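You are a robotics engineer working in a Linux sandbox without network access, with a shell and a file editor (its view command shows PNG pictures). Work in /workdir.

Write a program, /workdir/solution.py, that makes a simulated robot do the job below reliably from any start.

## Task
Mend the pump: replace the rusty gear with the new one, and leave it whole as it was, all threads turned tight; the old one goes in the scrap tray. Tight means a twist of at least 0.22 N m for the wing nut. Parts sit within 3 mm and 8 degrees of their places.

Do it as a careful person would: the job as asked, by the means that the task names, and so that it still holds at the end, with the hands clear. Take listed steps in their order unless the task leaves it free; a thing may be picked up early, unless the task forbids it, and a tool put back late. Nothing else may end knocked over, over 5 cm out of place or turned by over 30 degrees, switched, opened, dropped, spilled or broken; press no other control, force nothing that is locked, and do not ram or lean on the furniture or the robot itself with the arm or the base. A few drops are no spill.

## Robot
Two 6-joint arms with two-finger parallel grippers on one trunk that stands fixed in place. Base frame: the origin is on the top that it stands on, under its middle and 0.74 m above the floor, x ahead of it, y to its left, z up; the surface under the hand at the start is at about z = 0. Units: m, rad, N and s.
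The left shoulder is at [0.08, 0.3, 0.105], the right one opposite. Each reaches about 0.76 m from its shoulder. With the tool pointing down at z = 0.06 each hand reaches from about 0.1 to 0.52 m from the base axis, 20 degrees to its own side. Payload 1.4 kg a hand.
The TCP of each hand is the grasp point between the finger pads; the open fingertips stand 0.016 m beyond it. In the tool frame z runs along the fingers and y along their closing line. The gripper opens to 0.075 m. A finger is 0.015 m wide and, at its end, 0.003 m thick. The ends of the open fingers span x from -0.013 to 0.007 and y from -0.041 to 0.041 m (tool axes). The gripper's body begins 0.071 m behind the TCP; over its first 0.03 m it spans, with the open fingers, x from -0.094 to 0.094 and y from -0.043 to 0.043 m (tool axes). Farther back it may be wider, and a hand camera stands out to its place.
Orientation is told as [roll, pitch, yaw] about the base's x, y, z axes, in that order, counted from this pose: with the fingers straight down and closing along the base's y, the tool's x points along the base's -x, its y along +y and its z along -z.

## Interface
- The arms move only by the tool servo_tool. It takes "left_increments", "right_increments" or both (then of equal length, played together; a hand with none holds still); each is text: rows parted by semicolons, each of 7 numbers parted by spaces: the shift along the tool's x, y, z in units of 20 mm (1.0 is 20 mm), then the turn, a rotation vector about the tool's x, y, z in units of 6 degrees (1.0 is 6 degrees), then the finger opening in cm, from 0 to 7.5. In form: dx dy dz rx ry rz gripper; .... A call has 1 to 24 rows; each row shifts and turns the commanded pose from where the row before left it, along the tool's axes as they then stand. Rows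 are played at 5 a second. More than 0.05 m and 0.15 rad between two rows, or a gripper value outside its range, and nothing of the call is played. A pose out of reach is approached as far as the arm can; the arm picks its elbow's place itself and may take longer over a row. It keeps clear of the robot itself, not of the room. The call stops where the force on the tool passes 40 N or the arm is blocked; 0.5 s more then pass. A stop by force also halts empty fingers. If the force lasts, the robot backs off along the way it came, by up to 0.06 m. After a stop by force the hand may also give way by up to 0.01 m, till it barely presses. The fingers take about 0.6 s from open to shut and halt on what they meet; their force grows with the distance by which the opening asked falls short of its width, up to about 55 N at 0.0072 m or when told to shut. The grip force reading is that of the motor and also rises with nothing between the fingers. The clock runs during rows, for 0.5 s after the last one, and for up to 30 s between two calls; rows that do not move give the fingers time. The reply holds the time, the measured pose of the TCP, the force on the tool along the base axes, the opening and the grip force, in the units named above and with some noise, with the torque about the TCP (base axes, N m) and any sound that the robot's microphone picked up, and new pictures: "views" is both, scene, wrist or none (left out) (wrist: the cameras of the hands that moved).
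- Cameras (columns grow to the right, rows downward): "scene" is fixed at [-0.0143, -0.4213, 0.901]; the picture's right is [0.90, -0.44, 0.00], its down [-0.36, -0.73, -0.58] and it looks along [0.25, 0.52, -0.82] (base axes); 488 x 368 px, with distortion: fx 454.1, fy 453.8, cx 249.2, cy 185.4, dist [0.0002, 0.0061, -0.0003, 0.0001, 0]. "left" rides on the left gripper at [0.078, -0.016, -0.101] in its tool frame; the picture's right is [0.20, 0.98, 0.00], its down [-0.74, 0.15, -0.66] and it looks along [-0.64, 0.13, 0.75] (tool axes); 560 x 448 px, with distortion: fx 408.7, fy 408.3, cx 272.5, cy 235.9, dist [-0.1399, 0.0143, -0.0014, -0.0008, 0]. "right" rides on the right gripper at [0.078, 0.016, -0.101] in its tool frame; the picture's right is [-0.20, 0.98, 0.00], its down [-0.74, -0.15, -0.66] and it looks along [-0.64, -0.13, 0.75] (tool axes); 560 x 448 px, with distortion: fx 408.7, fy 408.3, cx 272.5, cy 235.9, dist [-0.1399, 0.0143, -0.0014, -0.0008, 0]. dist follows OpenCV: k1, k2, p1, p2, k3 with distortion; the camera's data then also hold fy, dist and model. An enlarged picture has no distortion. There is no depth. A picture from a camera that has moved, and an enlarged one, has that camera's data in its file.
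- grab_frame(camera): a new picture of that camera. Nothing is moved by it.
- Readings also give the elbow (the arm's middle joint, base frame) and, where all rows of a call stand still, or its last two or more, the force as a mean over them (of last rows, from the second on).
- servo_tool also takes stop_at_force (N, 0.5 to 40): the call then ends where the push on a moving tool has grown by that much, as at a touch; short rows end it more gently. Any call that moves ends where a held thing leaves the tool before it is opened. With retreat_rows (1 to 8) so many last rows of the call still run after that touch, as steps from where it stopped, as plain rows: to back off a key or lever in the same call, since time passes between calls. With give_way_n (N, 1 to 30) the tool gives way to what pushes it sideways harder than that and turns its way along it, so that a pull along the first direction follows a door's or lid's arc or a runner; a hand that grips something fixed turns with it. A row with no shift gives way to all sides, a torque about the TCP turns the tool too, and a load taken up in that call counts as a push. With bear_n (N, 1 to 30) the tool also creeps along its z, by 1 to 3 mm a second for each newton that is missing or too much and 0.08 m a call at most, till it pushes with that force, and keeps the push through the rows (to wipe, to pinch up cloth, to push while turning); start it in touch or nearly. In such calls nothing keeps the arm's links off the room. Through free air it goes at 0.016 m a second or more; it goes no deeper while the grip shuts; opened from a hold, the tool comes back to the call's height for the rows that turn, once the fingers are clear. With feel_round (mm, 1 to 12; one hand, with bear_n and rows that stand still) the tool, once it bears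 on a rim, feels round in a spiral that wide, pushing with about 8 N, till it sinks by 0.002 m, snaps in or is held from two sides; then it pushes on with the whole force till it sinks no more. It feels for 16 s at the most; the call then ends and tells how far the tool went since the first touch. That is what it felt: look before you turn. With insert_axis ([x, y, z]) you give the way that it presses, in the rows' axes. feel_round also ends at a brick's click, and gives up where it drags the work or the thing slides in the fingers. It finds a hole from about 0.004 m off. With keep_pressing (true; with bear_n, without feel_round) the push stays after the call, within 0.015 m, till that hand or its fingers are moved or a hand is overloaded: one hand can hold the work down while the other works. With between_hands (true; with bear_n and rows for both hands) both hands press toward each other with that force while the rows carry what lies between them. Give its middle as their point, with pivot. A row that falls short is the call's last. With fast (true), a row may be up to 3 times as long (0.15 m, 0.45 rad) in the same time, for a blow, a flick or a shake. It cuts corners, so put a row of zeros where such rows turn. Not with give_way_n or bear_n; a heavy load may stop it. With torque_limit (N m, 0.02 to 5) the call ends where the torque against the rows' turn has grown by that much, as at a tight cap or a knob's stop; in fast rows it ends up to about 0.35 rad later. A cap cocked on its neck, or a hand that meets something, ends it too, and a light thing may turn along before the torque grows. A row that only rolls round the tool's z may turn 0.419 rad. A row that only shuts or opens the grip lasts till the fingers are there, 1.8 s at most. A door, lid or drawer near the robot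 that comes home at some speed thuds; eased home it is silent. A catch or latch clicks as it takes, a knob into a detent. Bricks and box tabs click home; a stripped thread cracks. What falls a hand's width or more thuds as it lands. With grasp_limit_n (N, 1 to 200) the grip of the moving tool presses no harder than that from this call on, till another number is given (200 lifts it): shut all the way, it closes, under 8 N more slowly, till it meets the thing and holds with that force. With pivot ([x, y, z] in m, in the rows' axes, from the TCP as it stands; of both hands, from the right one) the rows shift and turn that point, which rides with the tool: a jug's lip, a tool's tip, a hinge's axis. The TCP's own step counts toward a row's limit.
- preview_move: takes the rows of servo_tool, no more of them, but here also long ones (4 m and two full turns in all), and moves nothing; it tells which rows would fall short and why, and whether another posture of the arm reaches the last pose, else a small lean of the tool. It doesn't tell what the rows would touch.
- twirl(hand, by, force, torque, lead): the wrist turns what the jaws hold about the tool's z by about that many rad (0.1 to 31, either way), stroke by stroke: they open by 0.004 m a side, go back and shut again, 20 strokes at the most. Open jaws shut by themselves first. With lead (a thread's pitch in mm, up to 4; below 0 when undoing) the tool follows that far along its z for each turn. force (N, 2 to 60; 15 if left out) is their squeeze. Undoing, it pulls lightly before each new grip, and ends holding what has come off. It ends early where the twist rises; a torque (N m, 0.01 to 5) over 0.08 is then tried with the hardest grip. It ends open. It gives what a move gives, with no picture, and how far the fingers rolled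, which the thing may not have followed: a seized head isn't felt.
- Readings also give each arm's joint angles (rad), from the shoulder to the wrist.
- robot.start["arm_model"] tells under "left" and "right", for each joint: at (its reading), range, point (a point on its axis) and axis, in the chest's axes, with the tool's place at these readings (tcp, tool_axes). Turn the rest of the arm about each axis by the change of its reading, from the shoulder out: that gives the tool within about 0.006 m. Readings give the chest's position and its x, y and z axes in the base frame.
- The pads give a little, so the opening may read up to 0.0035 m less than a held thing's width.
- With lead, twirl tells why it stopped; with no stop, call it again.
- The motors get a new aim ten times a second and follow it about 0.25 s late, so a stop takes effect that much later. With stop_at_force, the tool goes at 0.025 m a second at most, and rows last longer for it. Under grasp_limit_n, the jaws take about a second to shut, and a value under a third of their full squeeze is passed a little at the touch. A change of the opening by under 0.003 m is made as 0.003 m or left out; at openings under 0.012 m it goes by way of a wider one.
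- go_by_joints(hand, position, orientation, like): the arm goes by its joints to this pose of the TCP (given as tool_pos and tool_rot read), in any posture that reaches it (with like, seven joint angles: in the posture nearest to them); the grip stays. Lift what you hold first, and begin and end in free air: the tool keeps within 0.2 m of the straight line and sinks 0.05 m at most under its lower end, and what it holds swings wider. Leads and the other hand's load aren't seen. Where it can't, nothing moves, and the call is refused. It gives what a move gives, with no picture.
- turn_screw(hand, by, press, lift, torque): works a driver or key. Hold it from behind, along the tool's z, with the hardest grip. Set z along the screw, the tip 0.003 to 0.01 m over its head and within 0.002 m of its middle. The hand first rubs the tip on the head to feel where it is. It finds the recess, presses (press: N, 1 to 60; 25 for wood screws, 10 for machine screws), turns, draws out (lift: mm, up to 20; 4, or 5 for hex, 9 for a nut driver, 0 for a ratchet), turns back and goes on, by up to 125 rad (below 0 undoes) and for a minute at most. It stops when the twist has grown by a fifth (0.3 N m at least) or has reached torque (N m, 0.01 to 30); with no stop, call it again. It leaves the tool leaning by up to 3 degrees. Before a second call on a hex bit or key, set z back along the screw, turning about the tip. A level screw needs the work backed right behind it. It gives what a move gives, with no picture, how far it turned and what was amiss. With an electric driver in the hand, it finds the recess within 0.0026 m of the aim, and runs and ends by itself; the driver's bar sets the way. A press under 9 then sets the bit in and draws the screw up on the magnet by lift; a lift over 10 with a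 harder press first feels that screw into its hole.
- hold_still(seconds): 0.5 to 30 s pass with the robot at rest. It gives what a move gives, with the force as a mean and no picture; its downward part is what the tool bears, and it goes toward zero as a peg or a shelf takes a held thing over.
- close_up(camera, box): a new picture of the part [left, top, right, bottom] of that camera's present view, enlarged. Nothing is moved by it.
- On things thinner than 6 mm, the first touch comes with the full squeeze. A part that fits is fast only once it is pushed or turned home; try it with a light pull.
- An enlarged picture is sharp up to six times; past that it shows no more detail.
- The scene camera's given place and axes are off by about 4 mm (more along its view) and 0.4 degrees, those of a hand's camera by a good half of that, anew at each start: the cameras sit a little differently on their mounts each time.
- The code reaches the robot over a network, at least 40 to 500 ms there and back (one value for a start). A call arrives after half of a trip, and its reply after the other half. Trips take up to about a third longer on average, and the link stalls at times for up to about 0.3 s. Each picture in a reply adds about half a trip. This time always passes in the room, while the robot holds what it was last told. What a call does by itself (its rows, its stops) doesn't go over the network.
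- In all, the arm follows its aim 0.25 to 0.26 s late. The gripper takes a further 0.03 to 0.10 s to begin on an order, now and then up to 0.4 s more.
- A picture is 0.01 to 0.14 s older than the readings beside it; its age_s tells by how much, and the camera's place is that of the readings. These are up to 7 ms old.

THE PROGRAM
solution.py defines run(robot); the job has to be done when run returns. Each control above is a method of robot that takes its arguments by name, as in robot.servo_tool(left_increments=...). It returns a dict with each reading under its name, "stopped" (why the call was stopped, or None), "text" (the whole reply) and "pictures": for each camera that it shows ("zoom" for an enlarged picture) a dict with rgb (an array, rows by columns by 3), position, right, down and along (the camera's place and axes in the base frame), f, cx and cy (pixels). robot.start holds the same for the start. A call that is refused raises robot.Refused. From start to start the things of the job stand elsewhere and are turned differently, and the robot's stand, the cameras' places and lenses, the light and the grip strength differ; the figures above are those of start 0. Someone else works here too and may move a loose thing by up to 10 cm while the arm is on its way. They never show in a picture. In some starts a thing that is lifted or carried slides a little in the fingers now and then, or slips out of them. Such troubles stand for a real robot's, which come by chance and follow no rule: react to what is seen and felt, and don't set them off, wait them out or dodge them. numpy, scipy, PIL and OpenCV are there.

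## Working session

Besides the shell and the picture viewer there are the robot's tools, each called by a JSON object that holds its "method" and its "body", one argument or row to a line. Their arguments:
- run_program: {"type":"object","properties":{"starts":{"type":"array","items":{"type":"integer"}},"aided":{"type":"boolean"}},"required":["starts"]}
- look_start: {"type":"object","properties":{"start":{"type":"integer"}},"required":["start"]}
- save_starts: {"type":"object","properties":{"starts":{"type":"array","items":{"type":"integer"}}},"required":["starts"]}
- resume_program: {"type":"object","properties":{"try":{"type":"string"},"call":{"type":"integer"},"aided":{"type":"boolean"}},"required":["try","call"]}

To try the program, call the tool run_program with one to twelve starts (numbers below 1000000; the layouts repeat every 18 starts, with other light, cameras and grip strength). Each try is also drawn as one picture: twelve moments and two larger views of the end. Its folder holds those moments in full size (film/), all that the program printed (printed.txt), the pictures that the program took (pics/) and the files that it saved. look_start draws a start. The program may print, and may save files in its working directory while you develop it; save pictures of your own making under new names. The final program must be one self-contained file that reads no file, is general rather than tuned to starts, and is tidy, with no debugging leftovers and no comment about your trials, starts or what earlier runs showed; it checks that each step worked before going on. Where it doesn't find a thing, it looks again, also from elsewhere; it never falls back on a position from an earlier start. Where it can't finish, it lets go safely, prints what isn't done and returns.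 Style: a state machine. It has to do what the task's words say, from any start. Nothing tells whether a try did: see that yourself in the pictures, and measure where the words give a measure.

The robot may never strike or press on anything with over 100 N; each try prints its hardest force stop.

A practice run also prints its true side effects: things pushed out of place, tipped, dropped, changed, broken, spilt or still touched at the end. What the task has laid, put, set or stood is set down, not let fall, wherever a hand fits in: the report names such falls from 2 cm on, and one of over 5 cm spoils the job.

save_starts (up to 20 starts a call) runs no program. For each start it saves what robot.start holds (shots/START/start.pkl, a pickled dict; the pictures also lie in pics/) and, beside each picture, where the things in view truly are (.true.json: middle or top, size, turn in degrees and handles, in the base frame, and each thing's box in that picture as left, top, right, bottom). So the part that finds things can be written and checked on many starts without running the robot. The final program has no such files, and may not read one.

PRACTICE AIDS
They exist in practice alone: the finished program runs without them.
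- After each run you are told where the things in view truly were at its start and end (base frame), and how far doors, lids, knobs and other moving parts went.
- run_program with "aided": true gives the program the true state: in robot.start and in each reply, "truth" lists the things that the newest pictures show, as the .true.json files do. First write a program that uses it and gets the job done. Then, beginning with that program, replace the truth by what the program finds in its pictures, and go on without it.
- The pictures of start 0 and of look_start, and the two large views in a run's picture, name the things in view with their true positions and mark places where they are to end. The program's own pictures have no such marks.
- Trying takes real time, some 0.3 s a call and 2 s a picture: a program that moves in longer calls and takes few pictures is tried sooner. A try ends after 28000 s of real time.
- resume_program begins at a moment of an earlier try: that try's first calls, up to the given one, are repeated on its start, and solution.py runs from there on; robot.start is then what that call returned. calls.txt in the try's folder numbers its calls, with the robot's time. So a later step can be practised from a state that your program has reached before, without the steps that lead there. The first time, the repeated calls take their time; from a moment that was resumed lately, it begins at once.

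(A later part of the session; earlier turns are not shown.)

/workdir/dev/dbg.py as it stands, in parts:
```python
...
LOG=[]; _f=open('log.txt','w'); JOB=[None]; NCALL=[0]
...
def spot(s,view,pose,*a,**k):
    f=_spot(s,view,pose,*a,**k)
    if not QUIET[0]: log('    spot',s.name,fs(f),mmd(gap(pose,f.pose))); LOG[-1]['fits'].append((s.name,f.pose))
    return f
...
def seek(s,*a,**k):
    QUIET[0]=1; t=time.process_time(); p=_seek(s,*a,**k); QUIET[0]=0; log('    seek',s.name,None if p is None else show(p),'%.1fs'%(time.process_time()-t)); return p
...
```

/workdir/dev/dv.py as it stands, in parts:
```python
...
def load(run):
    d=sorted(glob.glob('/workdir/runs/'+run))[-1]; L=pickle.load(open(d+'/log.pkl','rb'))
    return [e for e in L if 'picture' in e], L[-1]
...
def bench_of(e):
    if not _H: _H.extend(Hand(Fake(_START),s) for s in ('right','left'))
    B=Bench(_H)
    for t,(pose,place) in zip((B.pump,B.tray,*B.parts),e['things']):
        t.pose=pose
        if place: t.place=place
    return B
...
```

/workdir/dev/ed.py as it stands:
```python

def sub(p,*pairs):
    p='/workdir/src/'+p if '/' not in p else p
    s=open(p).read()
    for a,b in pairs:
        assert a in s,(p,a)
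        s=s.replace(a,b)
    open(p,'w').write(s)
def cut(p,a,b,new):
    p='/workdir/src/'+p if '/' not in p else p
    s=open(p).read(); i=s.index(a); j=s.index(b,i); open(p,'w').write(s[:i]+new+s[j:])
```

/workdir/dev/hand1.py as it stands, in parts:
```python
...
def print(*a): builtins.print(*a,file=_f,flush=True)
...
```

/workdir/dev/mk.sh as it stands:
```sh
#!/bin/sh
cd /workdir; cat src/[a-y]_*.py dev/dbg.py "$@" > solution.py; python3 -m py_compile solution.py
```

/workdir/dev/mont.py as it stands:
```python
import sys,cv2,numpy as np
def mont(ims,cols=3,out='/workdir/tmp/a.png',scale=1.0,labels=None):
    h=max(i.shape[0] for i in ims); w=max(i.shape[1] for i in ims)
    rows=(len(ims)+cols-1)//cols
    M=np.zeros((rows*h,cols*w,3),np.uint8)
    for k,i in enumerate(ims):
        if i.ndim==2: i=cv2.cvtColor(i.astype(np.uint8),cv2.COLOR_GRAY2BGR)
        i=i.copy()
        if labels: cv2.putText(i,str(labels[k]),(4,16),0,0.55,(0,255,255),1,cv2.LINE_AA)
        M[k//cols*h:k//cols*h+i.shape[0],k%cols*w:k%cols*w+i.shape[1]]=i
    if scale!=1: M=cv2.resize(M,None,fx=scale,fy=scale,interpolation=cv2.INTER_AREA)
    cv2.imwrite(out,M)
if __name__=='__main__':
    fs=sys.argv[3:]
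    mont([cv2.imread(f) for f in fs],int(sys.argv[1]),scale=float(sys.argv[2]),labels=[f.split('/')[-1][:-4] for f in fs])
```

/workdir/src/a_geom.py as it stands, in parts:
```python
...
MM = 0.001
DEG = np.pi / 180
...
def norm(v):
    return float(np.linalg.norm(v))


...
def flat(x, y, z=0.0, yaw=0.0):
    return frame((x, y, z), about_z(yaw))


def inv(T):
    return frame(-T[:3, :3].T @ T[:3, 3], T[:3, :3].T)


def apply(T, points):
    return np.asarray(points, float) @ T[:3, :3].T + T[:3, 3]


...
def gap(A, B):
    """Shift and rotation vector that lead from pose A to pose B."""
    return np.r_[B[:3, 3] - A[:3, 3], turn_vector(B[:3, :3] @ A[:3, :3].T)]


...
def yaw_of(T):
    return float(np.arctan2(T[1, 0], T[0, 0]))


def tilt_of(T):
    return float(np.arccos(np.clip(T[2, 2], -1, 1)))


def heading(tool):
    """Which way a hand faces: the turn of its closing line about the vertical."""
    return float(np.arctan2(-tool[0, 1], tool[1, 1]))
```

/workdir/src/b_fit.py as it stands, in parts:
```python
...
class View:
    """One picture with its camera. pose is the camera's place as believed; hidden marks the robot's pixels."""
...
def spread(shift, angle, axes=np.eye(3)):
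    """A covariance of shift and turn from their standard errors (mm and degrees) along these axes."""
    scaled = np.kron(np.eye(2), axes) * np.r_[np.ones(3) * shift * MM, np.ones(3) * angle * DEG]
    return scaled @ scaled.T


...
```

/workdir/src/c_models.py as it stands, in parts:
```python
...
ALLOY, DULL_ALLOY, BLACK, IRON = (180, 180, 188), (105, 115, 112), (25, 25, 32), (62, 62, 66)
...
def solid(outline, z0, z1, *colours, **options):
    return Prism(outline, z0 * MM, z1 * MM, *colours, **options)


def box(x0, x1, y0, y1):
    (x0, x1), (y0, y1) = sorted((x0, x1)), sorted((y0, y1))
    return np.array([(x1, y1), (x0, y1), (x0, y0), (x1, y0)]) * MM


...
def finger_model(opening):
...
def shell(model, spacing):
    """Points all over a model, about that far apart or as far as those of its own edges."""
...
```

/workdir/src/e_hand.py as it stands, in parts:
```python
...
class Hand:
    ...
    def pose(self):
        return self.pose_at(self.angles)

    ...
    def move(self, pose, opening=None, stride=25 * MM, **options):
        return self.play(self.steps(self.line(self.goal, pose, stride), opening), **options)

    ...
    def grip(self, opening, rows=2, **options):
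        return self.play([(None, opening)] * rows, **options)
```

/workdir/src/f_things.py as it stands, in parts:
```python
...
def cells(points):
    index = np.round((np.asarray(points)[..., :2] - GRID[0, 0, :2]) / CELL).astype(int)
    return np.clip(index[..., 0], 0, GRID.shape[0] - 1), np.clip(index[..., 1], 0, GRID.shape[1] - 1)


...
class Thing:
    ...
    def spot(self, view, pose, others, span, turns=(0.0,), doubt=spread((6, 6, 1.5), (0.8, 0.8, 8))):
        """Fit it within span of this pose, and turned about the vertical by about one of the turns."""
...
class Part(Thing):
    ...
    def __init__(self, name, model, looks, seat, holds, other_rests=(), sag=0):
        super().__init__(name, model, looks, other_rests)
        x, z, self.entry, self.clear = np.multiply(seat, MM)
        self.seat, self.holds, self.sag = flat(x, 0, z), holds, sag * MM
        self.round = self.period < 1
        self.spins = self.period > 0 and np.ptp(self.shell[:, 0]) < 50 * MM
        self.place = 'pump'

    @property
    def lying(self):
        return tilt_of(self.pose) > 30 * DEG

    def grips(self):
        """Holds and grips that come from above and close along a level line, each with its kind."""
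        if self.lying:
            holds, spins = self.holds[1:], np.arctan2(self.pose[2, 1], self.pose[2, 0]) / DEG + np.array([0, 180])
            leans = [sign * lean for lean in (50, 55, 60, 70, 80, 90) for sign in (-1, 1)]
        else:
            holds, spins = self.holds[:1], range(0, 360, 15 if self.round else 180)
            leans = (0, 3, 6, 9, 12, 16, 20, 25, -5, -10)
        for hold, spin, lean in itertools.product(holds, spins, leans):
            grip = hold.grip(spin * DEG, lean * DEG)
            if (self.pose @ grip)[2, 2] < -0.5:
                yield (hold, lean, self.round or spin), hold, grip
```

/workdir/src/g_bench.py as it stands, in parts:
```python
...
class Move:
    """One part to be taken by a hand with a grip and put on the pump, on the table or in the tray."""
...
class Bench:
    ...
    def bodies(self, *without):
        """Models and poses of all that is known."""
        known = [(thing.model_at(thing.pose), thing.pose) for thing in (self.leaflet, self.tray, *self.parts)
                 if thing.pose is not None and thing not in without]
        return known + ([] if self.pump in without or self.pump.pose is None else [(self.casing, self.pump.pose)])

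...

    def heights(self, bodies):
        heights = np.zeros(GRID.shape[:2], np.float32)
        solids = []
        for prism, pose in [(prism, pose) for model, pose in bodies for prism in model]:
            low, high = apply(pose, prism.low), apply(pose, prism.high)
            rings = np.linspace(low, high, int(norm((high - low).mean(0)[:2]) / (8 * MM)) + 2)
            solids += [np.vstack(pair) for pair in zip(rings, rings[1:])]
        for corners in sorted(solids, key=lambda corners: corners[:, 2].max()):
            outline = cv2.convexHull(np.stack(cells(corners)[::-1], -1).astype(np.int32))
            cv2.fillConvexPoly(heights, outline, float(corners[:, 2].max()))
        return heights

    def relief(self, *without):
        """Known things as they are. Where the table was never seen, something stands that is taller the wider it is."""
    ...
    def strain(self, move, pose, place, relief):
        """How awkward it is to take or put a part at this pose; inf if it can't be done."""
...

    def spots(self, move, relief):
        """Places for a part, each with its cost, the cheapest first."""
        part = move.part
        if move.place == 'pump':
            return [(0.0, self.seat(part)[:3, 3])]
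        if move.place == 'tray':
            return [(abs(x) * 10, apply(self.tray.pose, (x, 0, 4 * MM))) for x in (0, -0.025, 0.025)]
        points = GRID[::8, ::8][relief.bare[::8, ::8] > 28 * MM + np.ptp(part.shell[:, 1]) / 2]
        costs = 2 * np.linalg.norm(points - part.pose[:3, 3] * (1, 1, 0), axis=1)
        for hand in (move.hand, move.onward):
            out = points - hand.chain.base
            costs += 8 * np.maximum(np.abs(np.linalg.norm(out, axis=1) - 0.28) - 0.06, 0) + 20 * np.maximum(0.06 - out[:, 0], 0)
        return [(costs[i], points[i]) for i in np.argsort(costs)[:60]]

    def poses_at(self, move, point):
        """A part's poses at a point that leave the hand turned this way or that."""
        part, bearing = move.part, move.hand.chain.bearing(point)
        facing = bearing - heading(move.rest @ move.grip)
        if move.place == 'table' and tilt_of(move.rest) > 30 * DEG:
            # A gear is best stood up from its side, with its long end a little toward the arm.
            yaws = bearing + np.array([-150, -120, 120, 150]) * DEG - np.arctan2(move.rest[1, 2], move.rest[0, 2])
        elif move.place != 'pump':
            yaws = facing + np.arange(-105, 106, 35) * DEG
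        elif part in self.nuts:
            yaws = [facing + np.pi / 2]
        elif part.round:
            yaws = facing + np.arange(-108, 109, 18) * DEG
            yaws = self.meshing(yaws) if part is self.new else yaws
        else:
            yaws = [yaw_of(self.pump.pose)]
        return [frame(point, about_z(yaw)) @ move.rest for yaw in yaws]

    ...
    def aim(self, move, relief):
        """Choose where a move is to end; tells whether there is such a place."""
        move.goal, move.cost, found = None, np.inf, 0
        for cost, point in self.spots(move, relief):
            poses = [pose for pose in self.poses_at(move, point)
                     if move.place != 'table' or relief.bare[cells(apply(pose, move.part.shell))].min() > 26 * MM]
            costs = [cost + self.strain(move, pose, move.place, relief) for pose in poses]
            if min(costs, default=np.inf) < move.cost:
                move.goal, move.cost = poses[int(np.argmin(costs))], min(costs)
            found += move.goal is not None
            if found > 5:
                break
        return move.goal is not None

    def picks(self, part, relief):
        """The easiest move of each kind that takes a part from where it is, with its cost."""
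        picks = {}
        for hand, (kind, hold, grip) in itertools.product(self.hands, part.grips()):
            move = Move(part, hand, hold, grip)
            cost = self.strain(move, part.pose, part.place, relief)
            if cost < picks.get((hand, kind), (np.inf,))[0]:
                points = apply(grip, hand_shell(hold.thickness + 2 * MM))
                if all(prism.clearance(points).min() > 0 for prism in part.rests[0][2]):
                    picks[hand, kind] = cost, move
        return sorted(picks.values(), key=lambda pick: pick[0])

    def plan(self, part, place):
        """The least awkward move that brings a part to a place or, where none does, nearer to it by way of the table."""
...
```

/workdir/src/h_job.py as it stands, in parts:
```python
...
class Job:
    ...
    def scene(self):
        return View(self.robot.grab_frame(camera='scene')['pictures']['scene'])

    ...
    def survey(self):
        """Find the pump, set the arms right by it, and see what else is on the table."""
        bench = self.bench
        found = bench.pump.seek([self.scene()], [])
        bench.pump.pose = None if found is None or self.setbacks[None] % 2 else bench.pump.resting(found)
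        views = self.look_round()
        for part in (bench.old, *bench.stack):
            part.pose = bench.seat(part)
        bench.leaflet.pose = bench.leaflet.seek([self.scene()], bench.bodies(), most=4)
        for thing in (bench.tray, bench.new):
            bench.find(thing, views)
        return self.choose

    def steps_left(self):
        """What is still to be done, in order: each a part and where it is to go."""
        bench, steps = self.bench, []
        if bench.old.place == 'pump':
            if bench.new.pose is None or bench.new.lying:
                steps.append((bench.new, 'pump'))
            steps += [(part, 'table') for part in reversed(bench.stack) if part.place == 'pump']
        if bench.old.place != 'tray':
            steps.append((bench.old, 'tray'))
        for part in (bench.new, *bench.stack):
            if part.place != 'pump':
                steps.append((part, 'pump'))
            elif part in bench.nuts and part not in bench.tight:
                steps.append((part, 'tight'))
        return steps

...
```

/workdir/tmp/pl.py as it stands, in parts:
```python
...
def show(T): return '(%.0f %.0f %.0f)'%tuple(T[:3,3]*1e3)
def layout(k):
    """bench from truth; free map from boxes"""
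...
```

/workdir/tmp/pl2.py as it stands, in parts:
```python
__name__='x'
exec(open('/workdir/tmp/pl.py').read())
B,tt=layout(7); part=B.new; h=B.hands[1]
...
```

View /workdir/tmp/a.png

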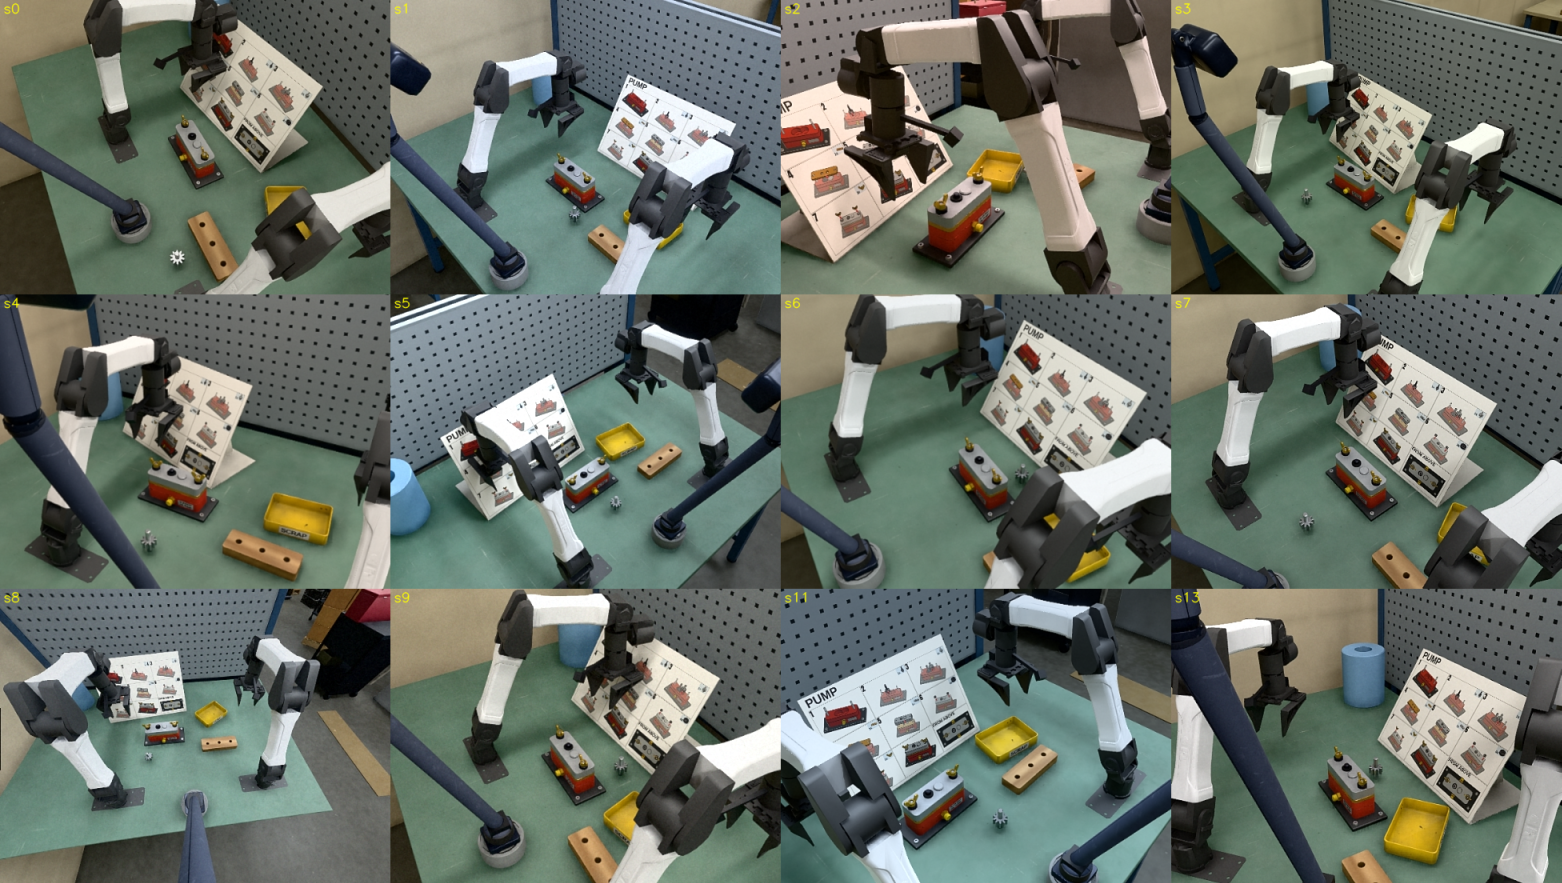

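```bash
cd /workdir; cat > tmp/lf.py <<'E'
exec(open('/workdir/dev/dv.py').read())
B=bench_of(dict(things=[])); ims=[]
for k in range(18):
    S=pickle.load(open(f'shots/{k}/start.pkl','rb')); v=View(S['pictures']['scene'])
    d={t['name']:t for t in json.load(open(f'shots/{k}/pics/000_scene.true.json'))['things']}
    t=d['pump leaflet']; c=d['pump cover']
    P=flat(*t['centre'][:2],0,t['yaw']*DEG); C=flat(*c['centre'][:2],0,c['yaw']*DEG); t0=time.time()
    rel=inv(C)@P
    seed=C@flat(0,0.27)
    f=B.leaflet.spot(v,seed,[],.15,np.arange(-20,21,5)*DEG,spread((15,15,3),(1,1,5)))
    print(k,np.round(C[:2,3]*1e3),np.round(rel[:2,3]*1e3),round(yaw_of(rel)/DEG),'%.2f/%d'%(f.score,f.edges),np.round(gap(P,f.pose)[:2]*1e3),round(gap(P,f.pose)[5]/DEG),'%.1fs'%(time.time()-t0))
E
python3 tmp/lf.py
```

```text
0 [240. 120.] [-88. 207.] 9 0.55/272 [-5.  3.] 0 0.4s
1 [340. 120.] [112. 300.] 2 0.57/309 [-8. -6.] 0 0.4s
2 [340. 220.] [  1. 254.] 5 0.41/262 [-3.  6.] 0 0.5s
3 [340. 120.] [-81. 212.] -10 0.62/308 [-6. 10.] 1 0.5s
4 [340. 170.] [-113.  236.] -18 0.33/308 [-28. -93.] 2 0.4s
5 [290.  70.] [-112.  219.] 4 0.61/309 [-5. -0.] 0 0.6s
6 [340.  70.] [-61. 261.] 4 0.63/308 [ -2. -11.] -1 0.6s
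7 [340. 120.] [-42. 200.] 3 0.55/258 [-13.  -4.] 0 0.6s
8 [340. 120.] [-94. 240.] 6 0.54/309 [ 0. -8.] -1 0.6s
9 [240. 120.] [-80. 259.] 4 0.24/245 [  28. -198.] -3 0.6s
10 [340. 170.] [  7. 273.] -6 0.67/267 [  4. -10.] -1 0.5s
11 [340.  70.] [ 85. 228.] 0 0.57/309 [-10.   6.] 0 0.5s
12 [340.  20.] [-117.  210.] 8 0.47/263 [  4. -25.] -1 0.5s
13 [325.  57.] [ -5. 291.] 0 0.66/310 [-2. -6.] -1 0.6s
14 [290.  70.] [-110.  192.] 2 0.42/286 [3. 4.] 1 0.6s
15 [340. 120.] [-89. 218.] -13 0.62/303 [-17.   4.] 1 0.6s
16 [340. 120.] [-112.  203.] -7 0.49/309 [ -4. -19.] 0 0.6s
17 [290.  70.] [ 88. 296.] -2 0.24/310 [-93. -20.] -14 0.6s
```

```bash
cd /workdir; cat > tmp/lf.py <<'E'
exec(open('/workdir/dev/dv.py').read())
B=bench_of(dict(things=[])); ims=[]
for k in range(18):
    S=pickle.load(open(f'shots/{k}/start.pkl','rb')); v=View(S['pictures']['scene'])
    d={t['name']:t for t in json.load(open(f'shots/{k}/pics/000_scene.true.json'))['things']}
    t=d['pump leaflet']; c=d['pump cover']
    P=flat(*t['centre'][:2],0,t['yaw']*DEG); C=flat(*c['centre'][:2],0,c['yaw']*DEG); t0=time.time()
    fs=[B.leaflet.spot(v,C@flat(x,0.25),[],.07,np.arange(-20,21,4)*DEG,spread((15,15,3),(1,1,5))) for x in (-.1,0,.1)]
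    fs.sort(key=lambda f:-f.score); f=fs[0]
    print(k,['%.2f/%d'%(f.score,f.edges) for f in fs],np.round(gap(P,f.pose)[:2]*1e3),round(gap(P,f.pose)[5]/DEG),'%.1fs'%(time.time()-t0))
E
python3 tmp/lf.py
```

```text
0 ['0.55/272', '0.40/253', '0.36/250'] [-5.  3.] 0 1.6s
1 ['0.57/309', '0.37/309', '0.34/309'] [-9. -7.] 0 1.8s
2 ['0.41/262', '0.22/275', '0.18/309'] [-3.  5.] 0 2.0s
3 ['0.62/308', '0.41/308', '0.37/308'] [-4. 12.] 1 1.8s
4 ['0.42/308', '0.34/308', '0.27/309'] [ -2. -12.] 0 1.6s
5 ['0.61/309', '0.37/309', '0.34/309'] [-5. -1.] 0 1.8s
6 ['0.63/308', '0.63/309', '0.42/258'] [ -2. -11.] -1 2.1s
7 ['0.56/258', '0.56/258', '0.40/245'] [-13.  -4.] 0 2.1s
8 ['0.54/309', '0.44/309', '0.41/309'] [ 1. -8.] -1 2.1s
9 ['0.39/309', '0.24/245', '0.21/309'] [14.  7.] 1 2.1s
10 ['0.67/267', '0.67/266', '0.43/270'] [  4. -10.] -1 1.7s
11 ['0.57/309', '0.53/309', '0.39/259'] [-10.   6.] 0 2.0s
12 ['0.54/279', '0.46/219', '0.42/192'] [ 1. -2.] -1 1.5s
13 ['0.65/310', '0.42/310', '0.41/277'] [-2. -6.] -1 1.5s
14 ['0.42/286', '0.25/309', '0.17/309'] [3. 4.] 1 1.7s
15 ['0.63/304', '0.47/295', '0.37/276'] [-17.   4.] 1 1.7s
16 ['0.48/309', '0.45/298', '0.45/299'] [ -4. -13.] 0 1.6s
17 ['0.32/309', '0.31/309', '0.19/309'] [25. 44.] -7 1.8s
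```

```bash
cd /workdir; python3 - <<'E'
exec(open('dev/ed.py').read())
sub('g_bench.py',("""    def heights(self, bodies):
""","""    def find_leaflet(self, view):
        \"\"\"The leaflet is tall and easily brushed. Look for it behind the pump, where it faces the robot.\"\"\"
        front = self.pump.pose @ flat(0, 0, 0, np.pi * (self.pump.pose[:3, 1] @ self.pump.pose[:3, 3] < 0))
        fit = max((self.leaflet.spot(view, front @ flat(aside, 0.25), self.bodies(self.leaflet), 0.07, np.arange(-20, 21, 4) * DEG,
                                     spread((15, 15, 3), (1, 1, 5))) for aside in (-0.1, 0, 0.1)), key=lambda fit: fit.score)
        self.leaflet.pose = fit.pose if fit.score > 0.36 and fit.edges > 150 else None

    def heights(self, bodies):
"""))
sub('h_job.py',("        bench.leaflet.pose = bench.leaflet.seek([self.scene()], bench.bodies(), most=4)\n","        bench.find_leaflet(self.scene())\n"))
sub('/workdir/dev/dbg.py',("LOG[-1]['fits'].append((s.name,f.pose))","LOG and LOG[-1]['fits'].append((s.name,f.pose))"))
E
cat tmp/pl.py; time python3 tmp/pl.py 2>&1 | cut -c1-260
```

```text
exec(open('/workdir/dev/dv.py').read())
class Fake:
    def __init__(s,start): s.start=start
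def show(T): return '(%.0f %.0f %.0f)'%tuple(T[:3,3]*1e3)
def layout(k):
    """bench from truth; free map from boxes"""
    S=pickle.load(open(f'shots/{k}/start.pkl','rb')); tt={}
    for f in glob.glob(f'shots/{k}/pics/*.true.json'):
        for t in json.load(open(f))['things']: tt[t['name']]=t
    hands=[Hand(Fake(S),s) for s in ('right','left')]; B=Bench(hands)
    for h in hands: h.errors[:]=0
    c=tt['pump cover']; B.pump.pose=flat(*c['centre'][:2],0,c['yaw']*DEG)
    for p in B.parts: p.pose=B.seat(p)
    G={0:(.066,-.141),1:(.252,.019),2:(.305,-.041),3:(.186,.187),4:(.161,.139),5:(.172,.055),6:(.435,.035),7:(.163,.101),8:(.22,.186),9:(.348,.054),10:(.175,.214),11:(.202,-.006),12:(.37,-.225),13:(.429,.023),14:(.297,-.082),15:(.093,.064),16:(.105,.079),17:(.385,-.01)}[k]
    B.new.pose=flat(*G,0,.3)
    if k==2:
        r=B.new.rests[1][0]; B.new.pose=flat(*G,0,GY)@shifted(r,-apply(r,B.new.middle)*(1,1,0))
    t=tt['scrap tray']; B.tray.pose=flat(*t['centre'][:2],0,t['yaw']*DEG)
    others=[([solid(box(-t['size'][0]*500,t['size'][0]*500,-t['size'][1]*500,t['size'][1]*500),0,10,BLACK)],flat(*t['centre'][:2],0,t['yaw']*DEG)) for n,t in tt.items() if n in('pump leaflet','gear block','wiper roll')]
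    others+=[([solid(box(-35,35,-100,100),0,10,BLACK)],flat(.06,y,0)) for y in (-.3,.3)]
    B.free=(B.heights(others)==0)&(GRID[...,0]>-.06)&(abs(GRID[...,1])<.6)
    return B,tt
GY=-21*DEG
if __name__=='__main__':
  for k in [int(a) for a in sys.argv[1:]] or range(18):
    B,tt=layout(k); out=[]; t0=time.time()
    for part,place in [(p,'table') for p in B.stack[::-1]]+[(B.old,'tray'),(B.new,'pump')]+[(p,'pump') for p in B.stack]:
        for n in range(4):
            m=B.plan(part,place)
            if m is None: out.append('!!!%s NONE'%part.name); break
            T=part.pose@m.grip; T2=m.goal@m.grip; ch=m.hand.chain
            out.append('%s%s:%s l%.0f h%.0f>%.0f%s'%(part.name.split()[0][:3],'' if m.place==place else '*',m.hand.side[0].upper(),np.arctan2(m.grip[0,2]*m.grip[1,1]-m.grip[1,2]*m.grip[0,1],-m.grip[2,2])/DEG,wrap(heading(T)-ch.bearing(T[:3,3]))/DEG,wrap(heading(T2)-ch.bearing(T2[:3,3]))/DEG,show(m.goal) if m.place=='table' else ''))
            part.pose,part.place=m.goal,m.place
            if m.place==place: break
    print(k,'%.0fs'%(time.time()-t0),' | '.join(out),flush=True)
0 6s win:L l0 h-37>0(140 -0 0) | win:L l0 h-57>0(120 80 0) | was:L l0 h-7>70(280 320 0) | was:L l0 h3>0(260 420 0) | cov:L l0 h-45>0(220 480 0) | wea:L l0 h-45>-35(100 500 0) | rus:R l12 h24>0 | new:L l0 h-89>-40 | wea:L l0 h-35>-45 | cov:L l0 h0>-45 | was:L l
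1 6s win:L l0 h-49>0(200 80 0) | win:L l0 h-67>0(340 280 0) | was:L l0 h71>0(180 -0 0) | was:L l0 h-7>35(280 280 0) | cov:L l0 h-57>-35(380 340 0) | wea:L l0 h-57>0(260 420 0) | rus:R l20 h35>0 | new:L l3 h-2>-40 | wea:L l0 h0>-57 | cov:L l0 h-35>-57 | was:L l
2 5s win:L l0 h-63>0(260 100 0) | win:L l0 h-86>-35(360 380 0) | was:L l0 h-3>0(200 120 0) | was:L l0 h4>0(300 380 0) | cov:L l0 h-74>0(260 440 0) | wea:L l0 h-74>0(120 80 0) | rus:L l9 h-41>0 | new*:R l-90 h112>-30(143 -57 17) | new*:R l-90 h-30>-30(143 -57 1
3 3s win:L l3 h-49>0(240 20 0) | win:L l0 h-67>0(340 280 0) | was:L l0 h71>-35(220 80 0) | was:L l0 h-7>35(280 280 0) | cov:L l0 h-57>0(160 40 0) | wea:L l0 h-57>0(320 360 0) | rus:R l20 h35>0 | new:L l-0 h-61>-49 | wea:L l0 h0>-57 | cov:L l0 h0>-57 | was:L l0
4 3s win:L l0 h-56>0(260 40 0) | win:L l0 h-76>35(280 320 0) | was:L l0 h4>-35(220 100 0) | was:L l0 h-1>0(340 340 0) | cov:L l0 h-65>0(300 400 0) | wea:L l0 h-65>0(140 20 0) | rus:L l25 h-63>0 | new:L l3 h0>-48 | wea:L l0 h0>-65 | cov:L l0 h0>-65 | was:L l0 h
5 3s win:L l0 h-38>0(180 -20 0) | win:L l0 h-54>0(320 220 0) | was:R l-0 h82>0(140 -60 0) | was:L l0 h6>0(280 260 0) | cov:L l0 h-45>0(280 340 0) | wea:L l0 h-45>-35(280 440 0) | rus:R l9 h33>0 | new:L l-0 h-7>-43 | wea:L l0 h-35>-45 | cov:L l0 h0>-45 | was:L 
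6 3s win:L l0 h-44>0(220 -0 0) | win:L l0 h-59>0(360 220 0) | was:L l6 h1>-35(220 60 0) | was:L l0 h1>35(280 220 0) | cov:L l3 h-51>0(140 40 0) | wea:L l0 h-51>0(320 300 0) | rus:R l16 h39>0 | new:L l9 h-53>-28 | wea:L l0 h0>-51 | cov:L l3 h0>-51 | was:L l0 h3
7 3s win:L l3 h-49>0(240 20 0) | win:L l0 h-67>0(340 280 0) | was:L l0 h71>-35(220 80 0) | was:L l0 h-7>35(280 280 0) | cov:L l3 h-57>0(320 360 0) | wea:L l3 h-57>0(140 -20 0) | rus:R l20 h35>0 | new:L l3 h5>-40 | wea:L l0 h0>-57 | cov:L l0 h0>-57 | was:L l0 h
8 4s win:L l3 h-49>0(240 20 0) | win:L l0 h-67>0(340 280 0) | was:L l0 h71>-35(220 80 0) | was:L l0 h-7>0(280 300 0) | cov:L l0 h-57>0(160 40 0) | wea:L l0 h-57>-35(320 360 0) | rus:R l20 h35>0 | new:L l0 h-7>-61 | wea:L l0 h-35>-57 | cov:L l0 h0>-57 | was:L l
9 3s win:L l0 h-37>0(140 -0 0) | win:L l0 h-57>-35(300 260 0) | was:L l0 h-7>0(120 60 0) | was:L l0 h3>-70(360 160 0) | cov:L l0 h-45>0(280 340 0) | wea:L l0 h-45>-35(240 440 0) | rus:R l12 h24>0 | new:L l3 h-32>-43 | wea:L l0 h-35>-45 | cov:L l0 h0>-45 | was:
10 3s win:L l0 h-56>0(260 40 0) | win:L l0 h-76>35(280 320 0) | was:L l0 h4>-35(220 120 0) | was:L l0 h-1>0(340 340 0) | cov:L l0 h-65>0(160 80 0) | wea:L l0 h-65>0(300 400 0) | rus:L l16 h-48>0 | new:L l3 h-81>-72 | wea:L l0 h0>-65 | cov:L l0 h0>-65 | was:L l
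11 4s win:L l0 h-44>-35(220 80 0) | win:L l0 h-59>0(360 220 0) | was:L l6 h1>0(160 60 0) | was:L l0 h1>35(280 220 0) | cov:L l3 h-51>0(400 280 0) | wea:L l0 h-51>0(280 360 0) | rus:R l16 h39>0 | new:L l3 h7>-34 | wea:L l0 h0>-51 | cov:L l3 h0>-51 | was:L l0 h3
12 3s win:R l0 h47>-35(320 -140 0) | win:L l0 h-52>35(320 180 0) | was:R l-0 h77>-70(260 -120 0) | was:L l0 h-52>-70(240 120 0) | cov:L l6 h-45>0(320 260 0) | wea:L l6 h-45>0(320 380 0) | rus:L l6 h-29>0 | new:R l0 h4>-119 | wea:L l6 h0>-45 | cov:L l6 h0>-45 |
13 4s win:L l0 h-83>-35(180 60 0) | win:L l0 h78>0(380 200 0) | was:L l0 h-53>-70(220 120 0) | was:L l0 h63>35(300 200 0) | cov:L l0 h88>0(320 280 0) | wea:L l0 h88>0(280 380 0) | rus:R l9 h-9>0 | new:L l-0 h-111>-84 | wea:L l0 h0>88 | cov:L l0 h0>88 | was:L l
14 4s win:L l0 h-38>0(180 -20 0) | win:L l0 h-54>35(280 220 0) | was:L l0 h-68>0(160 40 0) | was:L l0 h6>0(280 280 0) | cov:L l3 h-45>-70(120 100 0) | wea:L l0 h-45>0(280 400 0) | rus:R l9 h33>0 | new:L l0 h90>-46 | wea:L l0 h0>-45 | cov:L l3 h-70>-45 | was:L 
15 3s win:L l3 h-49>0(240 20 0) | win:L l0 h-67>0(340 280 0) | was:L l0 h71>-35(220 80 0) | was:L l0 h-7>35(280 280 0) | cov:L l0 h-57>0(320 360 0) | wea:L l0 h-57>-35(140 -20 0) | rus:R l20 h35>0 | new:L l3 h24>-40 | wea:L l0 h-35>-57 | cov:L l0 h0>-57 | was:
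16 4s win:L l3 h-49>0(240 20 0) | win:L l0 h-67>0(340 280 0) | was:L l0 h71>-35(220 80 0) | was:L l0 h-7>35(280 280 0) | cov:L l0 h-57>0(320 360 0) | wea:L l0 h-57>-35(140 -40 0) | rus:R l20 h35>0 | new:L l-0 h6>-55 | wea:L l0 h-35>-57 | cov:L l0 h0>-57 | was:
17 3s win:L l0 h-38>0(180 -20 0) | win:L l0 h-54>0(320 220 0) | was:L l0 h-68>0(160 40 0) | was:L l0 h6>0(280 260 0) | cov:L l0 h-45>-35(380 260 0) | wea:L l0 h-45>0(280 380 0) | rus:R l9 h33>0 | new:L l0 h91>-31 | wea:L l0 h0>-45 | cov:L l0 h-35>-45 | was:L l
real	1m12.696s
user	1m10.917s
sys	0m1.609s
```

```bash
cd /workdir; python3 - <<'E'
exec(open('dev/ed.py').read())
sub('/workdir/tmp/pl.py',("    others=[([solid","    t=tt['pump leaflet']; B.leaflet.pose=flat(*t['centre'][:2],0,t['yaw']*DEG)\n    others=[([solid"),
("print(k,'%.0fs'%(time.time()-t0),' | '.join(out),flush=True)","print(k,'%.0fs'%(time.time()-t0),' | '.join(o for o in out if len(sys.argv)>1 or '*' in o or '!' in o or o[:3] in('rus','new')),flush=True)"))
E
python3 tmp/pl.py 2>&1 | cut -c1-260; ./dev/mk.sh
```

```text
0 4s rus:R l12 h24>0 | new:L l0 h-89>-40
1 3s rus:R l20 h35>0 | new:L l3 h-2>-40
2 3s rus:L l9 h-41>0 | new*:R l-90 h112>-30(143 -57 17) | new*:R l-90 h-30>-30(143 -57 17) | new*:R l-90 h-30>-30(143 -57 17) | new*:R l-90 h-30>-30(143 -57 17)
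3 3s rus:R l20 h35>0 | new:L l-0 h-61>-49
4 3s rus:L l25 h-63>0 | new:L l3 h0>-48
5 3s rus:R l9 h33>0 | new:L l-0 h-7>-43
6 3s rus:R l16 h39>0 | new:L l9 h-53>-28
7 3s rus:R l20 h35>0 | new:L l3 h5>-40
8 3s rus:R l20 h35>0 | new:L l0 h-7>-61
9 3s rus:R l12 h24>0 | new:L l-0 h-32>-43
10 3s rus:L l16 h-48>0 | new:L l3 h-81>-72
11 3s rus:R l16 h39>0 | new:L l3 h7>-34
12 3s rus:L l6 h-29>0 | new:R l0 h4>-119
13 4s rus:R l9 h-9>0 | new:L l-0 h-111>-84
14 3s rus:R l9 h33>0 | new:L l0 h90>-46
15 3s rus:R l20 h35>0 | new:L l3 h24>-40
16 3s rus:R l20 h35>0 | new:L l-0 h6>-55
17 3s rus:R l9 h33>0 | new:L l0 h91>-31
```

```bash
cd /workdir; cat > tmp/pl2.py <<'E'
exec(open('/workdir/tmp/pl.py').read().split("if __name__")[0])
def lean_of(m): return np.arctan2(m.grip[0,2]*m.grip[1,1]-m.grip[1,2]*m.grip[0,1],-m.grip[2,2])/DEG
for xs,zs in ((-102,-66),(-102,-71),(-98,-69),(-94,-71)):
    @functools.lru_cache(maxsize=None)
    def hand_shell(opening):
        fingers = finger_model(opening)
        return np.vstack([shell(fingers[::3], 4 * MM), shell(fingers[1::3] + fingers[2::3], 8 * MM),
                      shell([solid(box(xs, 94, -64, 64), -105, zs, BLACK)], 10 * MM),
                      shell([solid(box(55, 105, -45, 45), -130, -85, BLACK), solid(box(-100, 20, -50, 50), -220, -105, BLACK)], 20 * MM)])
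    B,tt=layout(2); part=B.new; print(xs,zs)
    for n in range(3):
        rel=B.relief(part)
        print('  picks',[(m.hand.side[0],round(m.hold.height*1e3),round(lean_of(m)),round(c,1)) for c,m in B.picks(part,rel)])
        m=B.plan(part,'pump'); print(' ',m.hand.side,m.place,round(m.hold.height*1e3),round(lean_of(m)),show(m.goal),round(tilt_of(m.goal)/DEG),round(m.cost,1))
        part.pose,part.place=m.goal,m.place
        if not part.lying: break
E
python3 tmp/pl2.py
```

```text
-102 -66
  picks [('r', 29, -90, np.float64(1.5)), ('r', 29, -80, np.float64(2.2))]
  right table 29 -90 (132 12 17) 90 0.7
  picks [('l', 29, 90, np.float64(0.4)), ('l', 54, 90, np.float64(0.5)), ('r', 29, -90, np.float64(0.5)), ('r', 29, -80, np.float64(1.0)), ('r', 54, -80, np.float64(1.0)), ('l', 29, 80, np.float64(1.1)), ('l', 54, 80, np.float64(1.1)), ('r', 54, -70, np.float64(1.8)), ('r', 54, -60, np.float64(2.3)), ('r', 29, -70, np.float64(2.4))]
  right table 54 -60 (260 80 0) 0 4.9
-102 -71
  picks [('r', 29, -90, np.float64(1.5)), ('r', 29, -80, np.float64(2.2))]
  right table 29 -90 (132 12 17) 90 0.7
  picks [('l', 29, 90, np.float64(0.4)), ('l', 54, 90, np.float64(0.5)), ('r', 29, -90, np.float64(0.5)), ('r', 29, -80, np.float64(1.0)), ('r', 54, -80, np.float64(1.0)), ('l', 29, 80, np.float64(1.1)), ('l', 54, 80, np.float64(1.1)), ('r', 54, -70, np.float64(1.5)), ('r', 29, -70, np.float64(1.8)), ('r', 54, -60, np.float64(2.3)), ('r', 29, -60, np.float64(4.2))]
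  right table 54 -60 (260 80 0) 0 4.9
-98 -69
  picks [('r', 29, -90, np.float64(1.5)), ('r', 29, -80, np.float64(2.2))]
  right table 29 -90 (132 12 17) 90 0.7
  picks [('l', 29, 90, np.float64(0.4)), ('l', 54, 90, np.float64(0.5)), ('r', 29, -90, np.float64(0.5)), ('r', 29, -80, np.float64(1.0)), ('r', 54, -80, np.float64(1.0)), ('l', 29, 80, np.float64(1.1)), ('l', 54, 80, np.float64(1.1)), ('r', 54, -70, np.float64(1.5)), ('r', 29, -70, np.float64(2.4)), ('r', 54, -60, np.float64(3.0)), ('r', 29, -60, np.float64(4.2))]
  right table 54 -60 (260 80 0) 0 4.9
-94 -71
  picks [('r', 29, -90, np.float64(1.5)), ('r', 29, -80, np.float64(2.2))]
  right table 29 -90 (132 12 17) 90 0.7
  picks [('l', 29, 90, np.float64(0.4)), ('l', 54, 90, np.float64(0.5)), ('r', 29, -90, np.float64(0.5)), ('r', 29, -80, np.float64(1.0)), ('r', 54, -80, np.float64(1.0)), ('l', 29, 80, np.float64(1.1)), ('l', 54, 80, np.float64(1.1)), ('r', 54, -70, np.float64(1.5)), ('r', 54, -60, np.float64(2.3)), ('r', 29, -70, np.float64(2.4)), ('r', 29, -60, np.float64(4.2))]
  right table 54 -60 (220 100 0) 0 4.9
```

```bash
cd /workdir; ls runs/014_start2 runs/014_start2/film; python3 - <<'E'
import pickle
S=pickle.load(open('/workdir/shots/2/start.pkl','rb'))
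print(S['text'][:1500])
E
python3 dev/mont.py 2 1.3 runs/014_start1/film/$(ls runs/014_start1/film | sed -n 4p) runs/014_start1/film/$(ls runs/014_start1/film | sed -n 8p)
```

```text
runs/014_start2:
calls.txt
film
film.png
log.pkl
log.txt
pics
printed.txt
solution.py

runs/014_start2/film:
00_0s.png
01_8s.png
02_25s.png
03_37s.png
04_50s.png
05_81s.png
06_101s.png
07_124s.png
08_140s.png
09_156s.png
10_195s.png
11_207s.png
t: 0.0
left_tool_pos: [0.3982, 0.2982, 0.1318]
left_tool_rot: [-0.002, -0.004, 0.007]
left_force: [-0.5, 0.1, 1.1]
left_ft_torque: [0.01, -0.02, -0.04]
left_width: 0.075
left_gripper_force: 0.1
left_joint angles: [0.003, 0.433, 0.0, 1.269, 1.436, 1.569, 0.01]
left_elbow: [0.1911, 0.2998, 0.345]
right_tool_pos: [0.3986, -0.2982, 0.1311]
right_tool_rot: [0.003, -0.003, -0.005]
right_force: [-1.0, 0.3, -0.5]
right_ft_torque: [-0.01, 0.02, -0.02]
right_width: 0.075
right_gripper_force: 0.0
right_joint angles: [0.003, 0.433, 0.0, 1.271, 1.433, 1.567, 0.009]
right_elbow: [0.1911, -0.2999, 0.345]
chest position: [0.0001, 0.0, 0.1051]
chest axes: [[1.0, 0.0, 0.0], [0.0, 1.0, 0.0], [0.0, 0.0, 1.0]]
```

View /workdir/tmp/a.png

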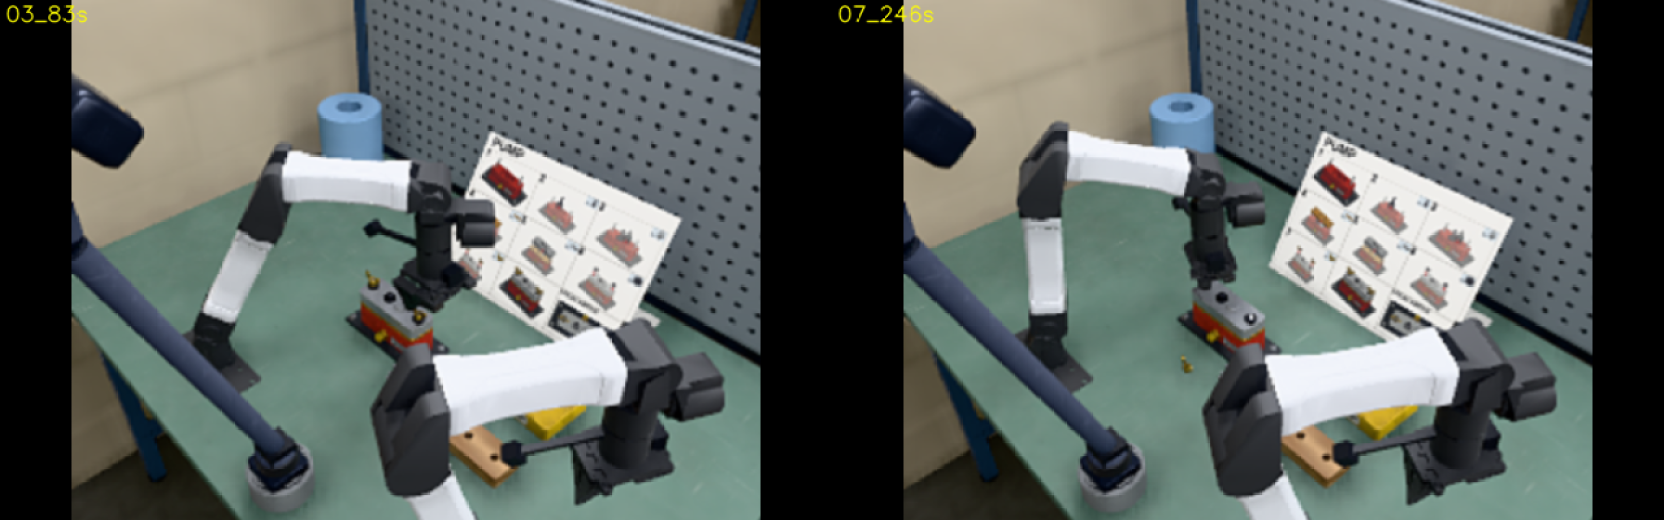

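```bash
cd /workdir; python3 - <<'E'
exec(open('dev/ed.py').read())
sub('g_bench.py',("""        costs = 2 * np.linalg.norm(points - part.pose[:3, 3] * (1, 1, 0), axis=1)
""","""        away = np.linalg.norm(points - apply(part.pose, part.middle) * (1, 1, 0), axis=1)
        costs = 2 * away
        if tilt_of(move.rest) > 30 * DEG:
            costs += 8 * np.maximum(0.11 - relief.bare[cells(points)], 0) + (away < 0.04) * (part.place != 'hand')
"""))
E
python3 tmp/pl.py 2 | cut -c1-600; python3 tmp/pl2.py | head -6;  ./dev/mk.sh
```

```text
2 4s win:L l0 h-63>0(260 100 0) | win:L l0 h-86>-35(360 380 0) | was:L l0 h-3>0(200 120 0) | was:L l0 h4>0(300 380 0) | cov:L l0 h-74>0(260 440 0) | wea:L l0 h-74>0(120 80 0) | rus:L l9 h-41>0 | new*:R l-90 h112>-30(143 -57 17) | new*:R l-90 h-30>-30(143 -57 17) | new*:R l-90 h-30>-30(143 -57 17) | new*:R l-90 h-30>-30(143 -57 17) | wea:L l0 h0>-74 | cov:L l0 h0>-74 | was:L l0 h0>0 | was:L l0 h0>0 | win:L l0 h-35>90 | win:L l0 h0>90
-102 -66
  picks [('r', 29, -90, np.float64(1.5)), ('r', 29, -80, np.float64(2.2))]
  right table 29 -90 (131 51 17) 90 1.2
  picks [('l', 29, 90, np.float64(0.4)), ('l', 54, 90, np.float64(0.4)), ('r', 29, -90, np.float64(0.5)), ('r', 29, -80, np.float64(1.0)), ('r', 54, -80, np.float64(1.0)), ('l', 29, 80, np.float64(1.0)), ('l', 54, 80, np.float64(1.0)), ('r', 54, -70, np.float64(3.7))]
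  right table 29 -90 (109 90 17) 90 1.0
  picks [('l', 29, 90, np.float64(0.4)), ('l', 54, 90, np.float64(0.4)), ('r', 29, -90, np.float64(0.5)), ('l', 29, 80, np.float64(1.0)), ('r', 29, -80, np.float64(1.0)), ('r', 54, -80, np.float64(1.0)), ('l', 54, 80, np.float64(1.0)), ('r', 29, -70, np.float64(1.8)), ('l', 29, 70, np.float64(2.5)), ('r', 54, -70, np.float64(3.7))]
```

```bash
cd /workdir; python3 - <<'E'
exec(open('dev/ed.py').read())
sub('g_bench.py',("""        away = np.linalg.norm(points - apply(part.pose, part.middle) * (1, 1, 0), axis=1)
        costs = 2 * away
        if tilt_of(move.rest) > 30 * DEG:
            costs += 8 * np.maximum(0.11 - relief.bare[cells(points)], 0) + (away < 0.04) * (part.place != 'hand')
""","""        costs = 2 * np.linalg.norm(points - part.pose[:3, 3] * (1, 1, 0), axis=1)
"""),
("""        if move.place == 'table' and tilt_of(move.rest) > 30 * DEG:
            # A gear is best stood up from its side, with its long end a little toward the arm.
            yaws = bearing + np.array([-150, -120, 120, 150]) * DEG - np.arctan2(move.rest[1, 2], move.rest[0, 2])
        elif move.place != 'pump':
""","""        if move.place != 'pump':
"""),
("""            costs = [cost + self.strain(move, pose, move.place, relief) for pose in poses]
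""","""            costs = [cost + self.strain(move, pose, move.place, relief) for pose in poses]
            if move.part is self.new and lies(move.rest):
                costs = [cost + (cost < move.cost and self.strain_to_stand(pose, relief)) for cost, pose in zip(costs, poses)]
"""),
("""    def spots(self, move, relief):
""","""    def strain_to_stand(self, pose, relief):
        \"\"\"How awkward it is to take the new gear, lying so, with a grip that can stand it up.\"\"\"
        return min(9, *(self.strain(Move(self.new, hand, hold, grip), pose, 'table', relief)
                        for hand in self.hands for _, hold, grip in self.new.grips(pose) if grip[2, 2] < -0.4))

    def spots(self, move, relief):
"""),
("part.grips()","part.grips(part.pose)"),("part.lying","lies(part.pose)"))
sub('f_things.py',("""    @property
    def lying(self):
        return tilt_of(self.pose) > 30 * DEG

    def grips(self):""","""    def grips(self, pose):"""),("if self.lying:","if lies(pose):"),("np.arctan2(self.pose[2, 1], self.pose[2, 0])","np.arctan2(pose[2, 1], pose[2, 0])"),("if (self.pose @ grip)[2, 2]","if (pose @ grip)[2, 2]"))
sub('a_geom.py',("def heading(tool):","""def lies(T):
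    return tilt_of(T) > 30 * DEG


def heading(tool):"""))
sub('h_job.py',("not part.lying","not lies(part.pose)"),("bench.new.lying","lies(bench.new.pose)"))
sub('/workdir/tmp/pl2.py',("not part.lying","not lies(part.pose)"),("((-102,-66),(-102,-71),(-98,-69),(-94,-71))","((-102,-66),)"))
E
grep -n "lying" src/*.py | grep -v '"""' ; time python3 tmp/pl.py 2 | cut -c1-600; time python3 tmp/pl2.py | head -6
```

```text
src/f_things.py:137:    is clear of it. holds: the first is for the upright part, the others for the lying one. sag: how far its weight
src/g_bench.py:31:        lying = frame((0, 0, 16.9 * MM), turn((0, np.pi / 2, 0)) @ about_z(TOOTH / 2))
src/g_bench.py:34:        self.old = Part('rusty gear', rusty, (RUST, 34, 32, TOOTH), *gear, [(lying, 2 * np.pi, rusty)])
src/g_bench.py:36:                        [(lying, 2 * np.pi, gear_model(MIRRORED, STEEL))])
2 4s win:L l0 h-63>0(260 100 0) | win:L l0 h-86>-35(360 380 0) | was:L l0 h-3>0(200 120 0) | was:L l0 h4>0(300 380 0) | cov:L l0 h-74>0(260 440 0) | wea:L l0 h-74>0(120 80 0) | rus:L l9 h-41>0 | new*:R l-90 h112>0(128 -28 17) | new*:R l-60 h0>-104(300 -100 0) | new:L l9 h-3>-69 | wea:L l0 h0>-74 | cov:L l0 h0>-74 | was:L l0 h0>0 | was:L l0 h0>0 | win:L l0 h-35>90 | win:L l0 h0>90
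-102 -66
  picks [('r', 29, -90, np.float64(1.5)), ('r', 29, -80, np.float64(2.2))]
  right table 29 -90 (149 11 17) 90 2.7
  picks [('r', 29, -90, np.float64(0.4)), ('l', 29, 90, np.float64(0.5)), ('l', 54, 90, np.float64(0.5)), ('r', 29, -80, np.float64(0.9)), ('r', 54, -80, np.float64(0.9)), ('l', 29, 80, np.float64(1.1)), ('l', 54, 80, np.float64(1.1)), ('r', 29, -70, np.float64(1.5)), ('r', 54, -70, np.float64(1.5)), ('r', 29, -60, np.float64(2.0)), ('r', 54, -60, np.float64(2.0)), ('l', 29, 70, np.float64(2.0)), ('r', 29, -55, np.float64(2.3)), ('r', 54, -55, np.float64(2.3)), ('r', 54, -50, np.float64(2.6))]
  right table 54 -55 (200 100 0) 0 4.6
real	0m4.777s
user	0m4.776s
sys	0m0.192s

real	0m1.370s
user	0m1.474s
sys	0m0.092s
```

```bash
cd /workdir; ./dev/mk.sh
```

```text
(no output)
```

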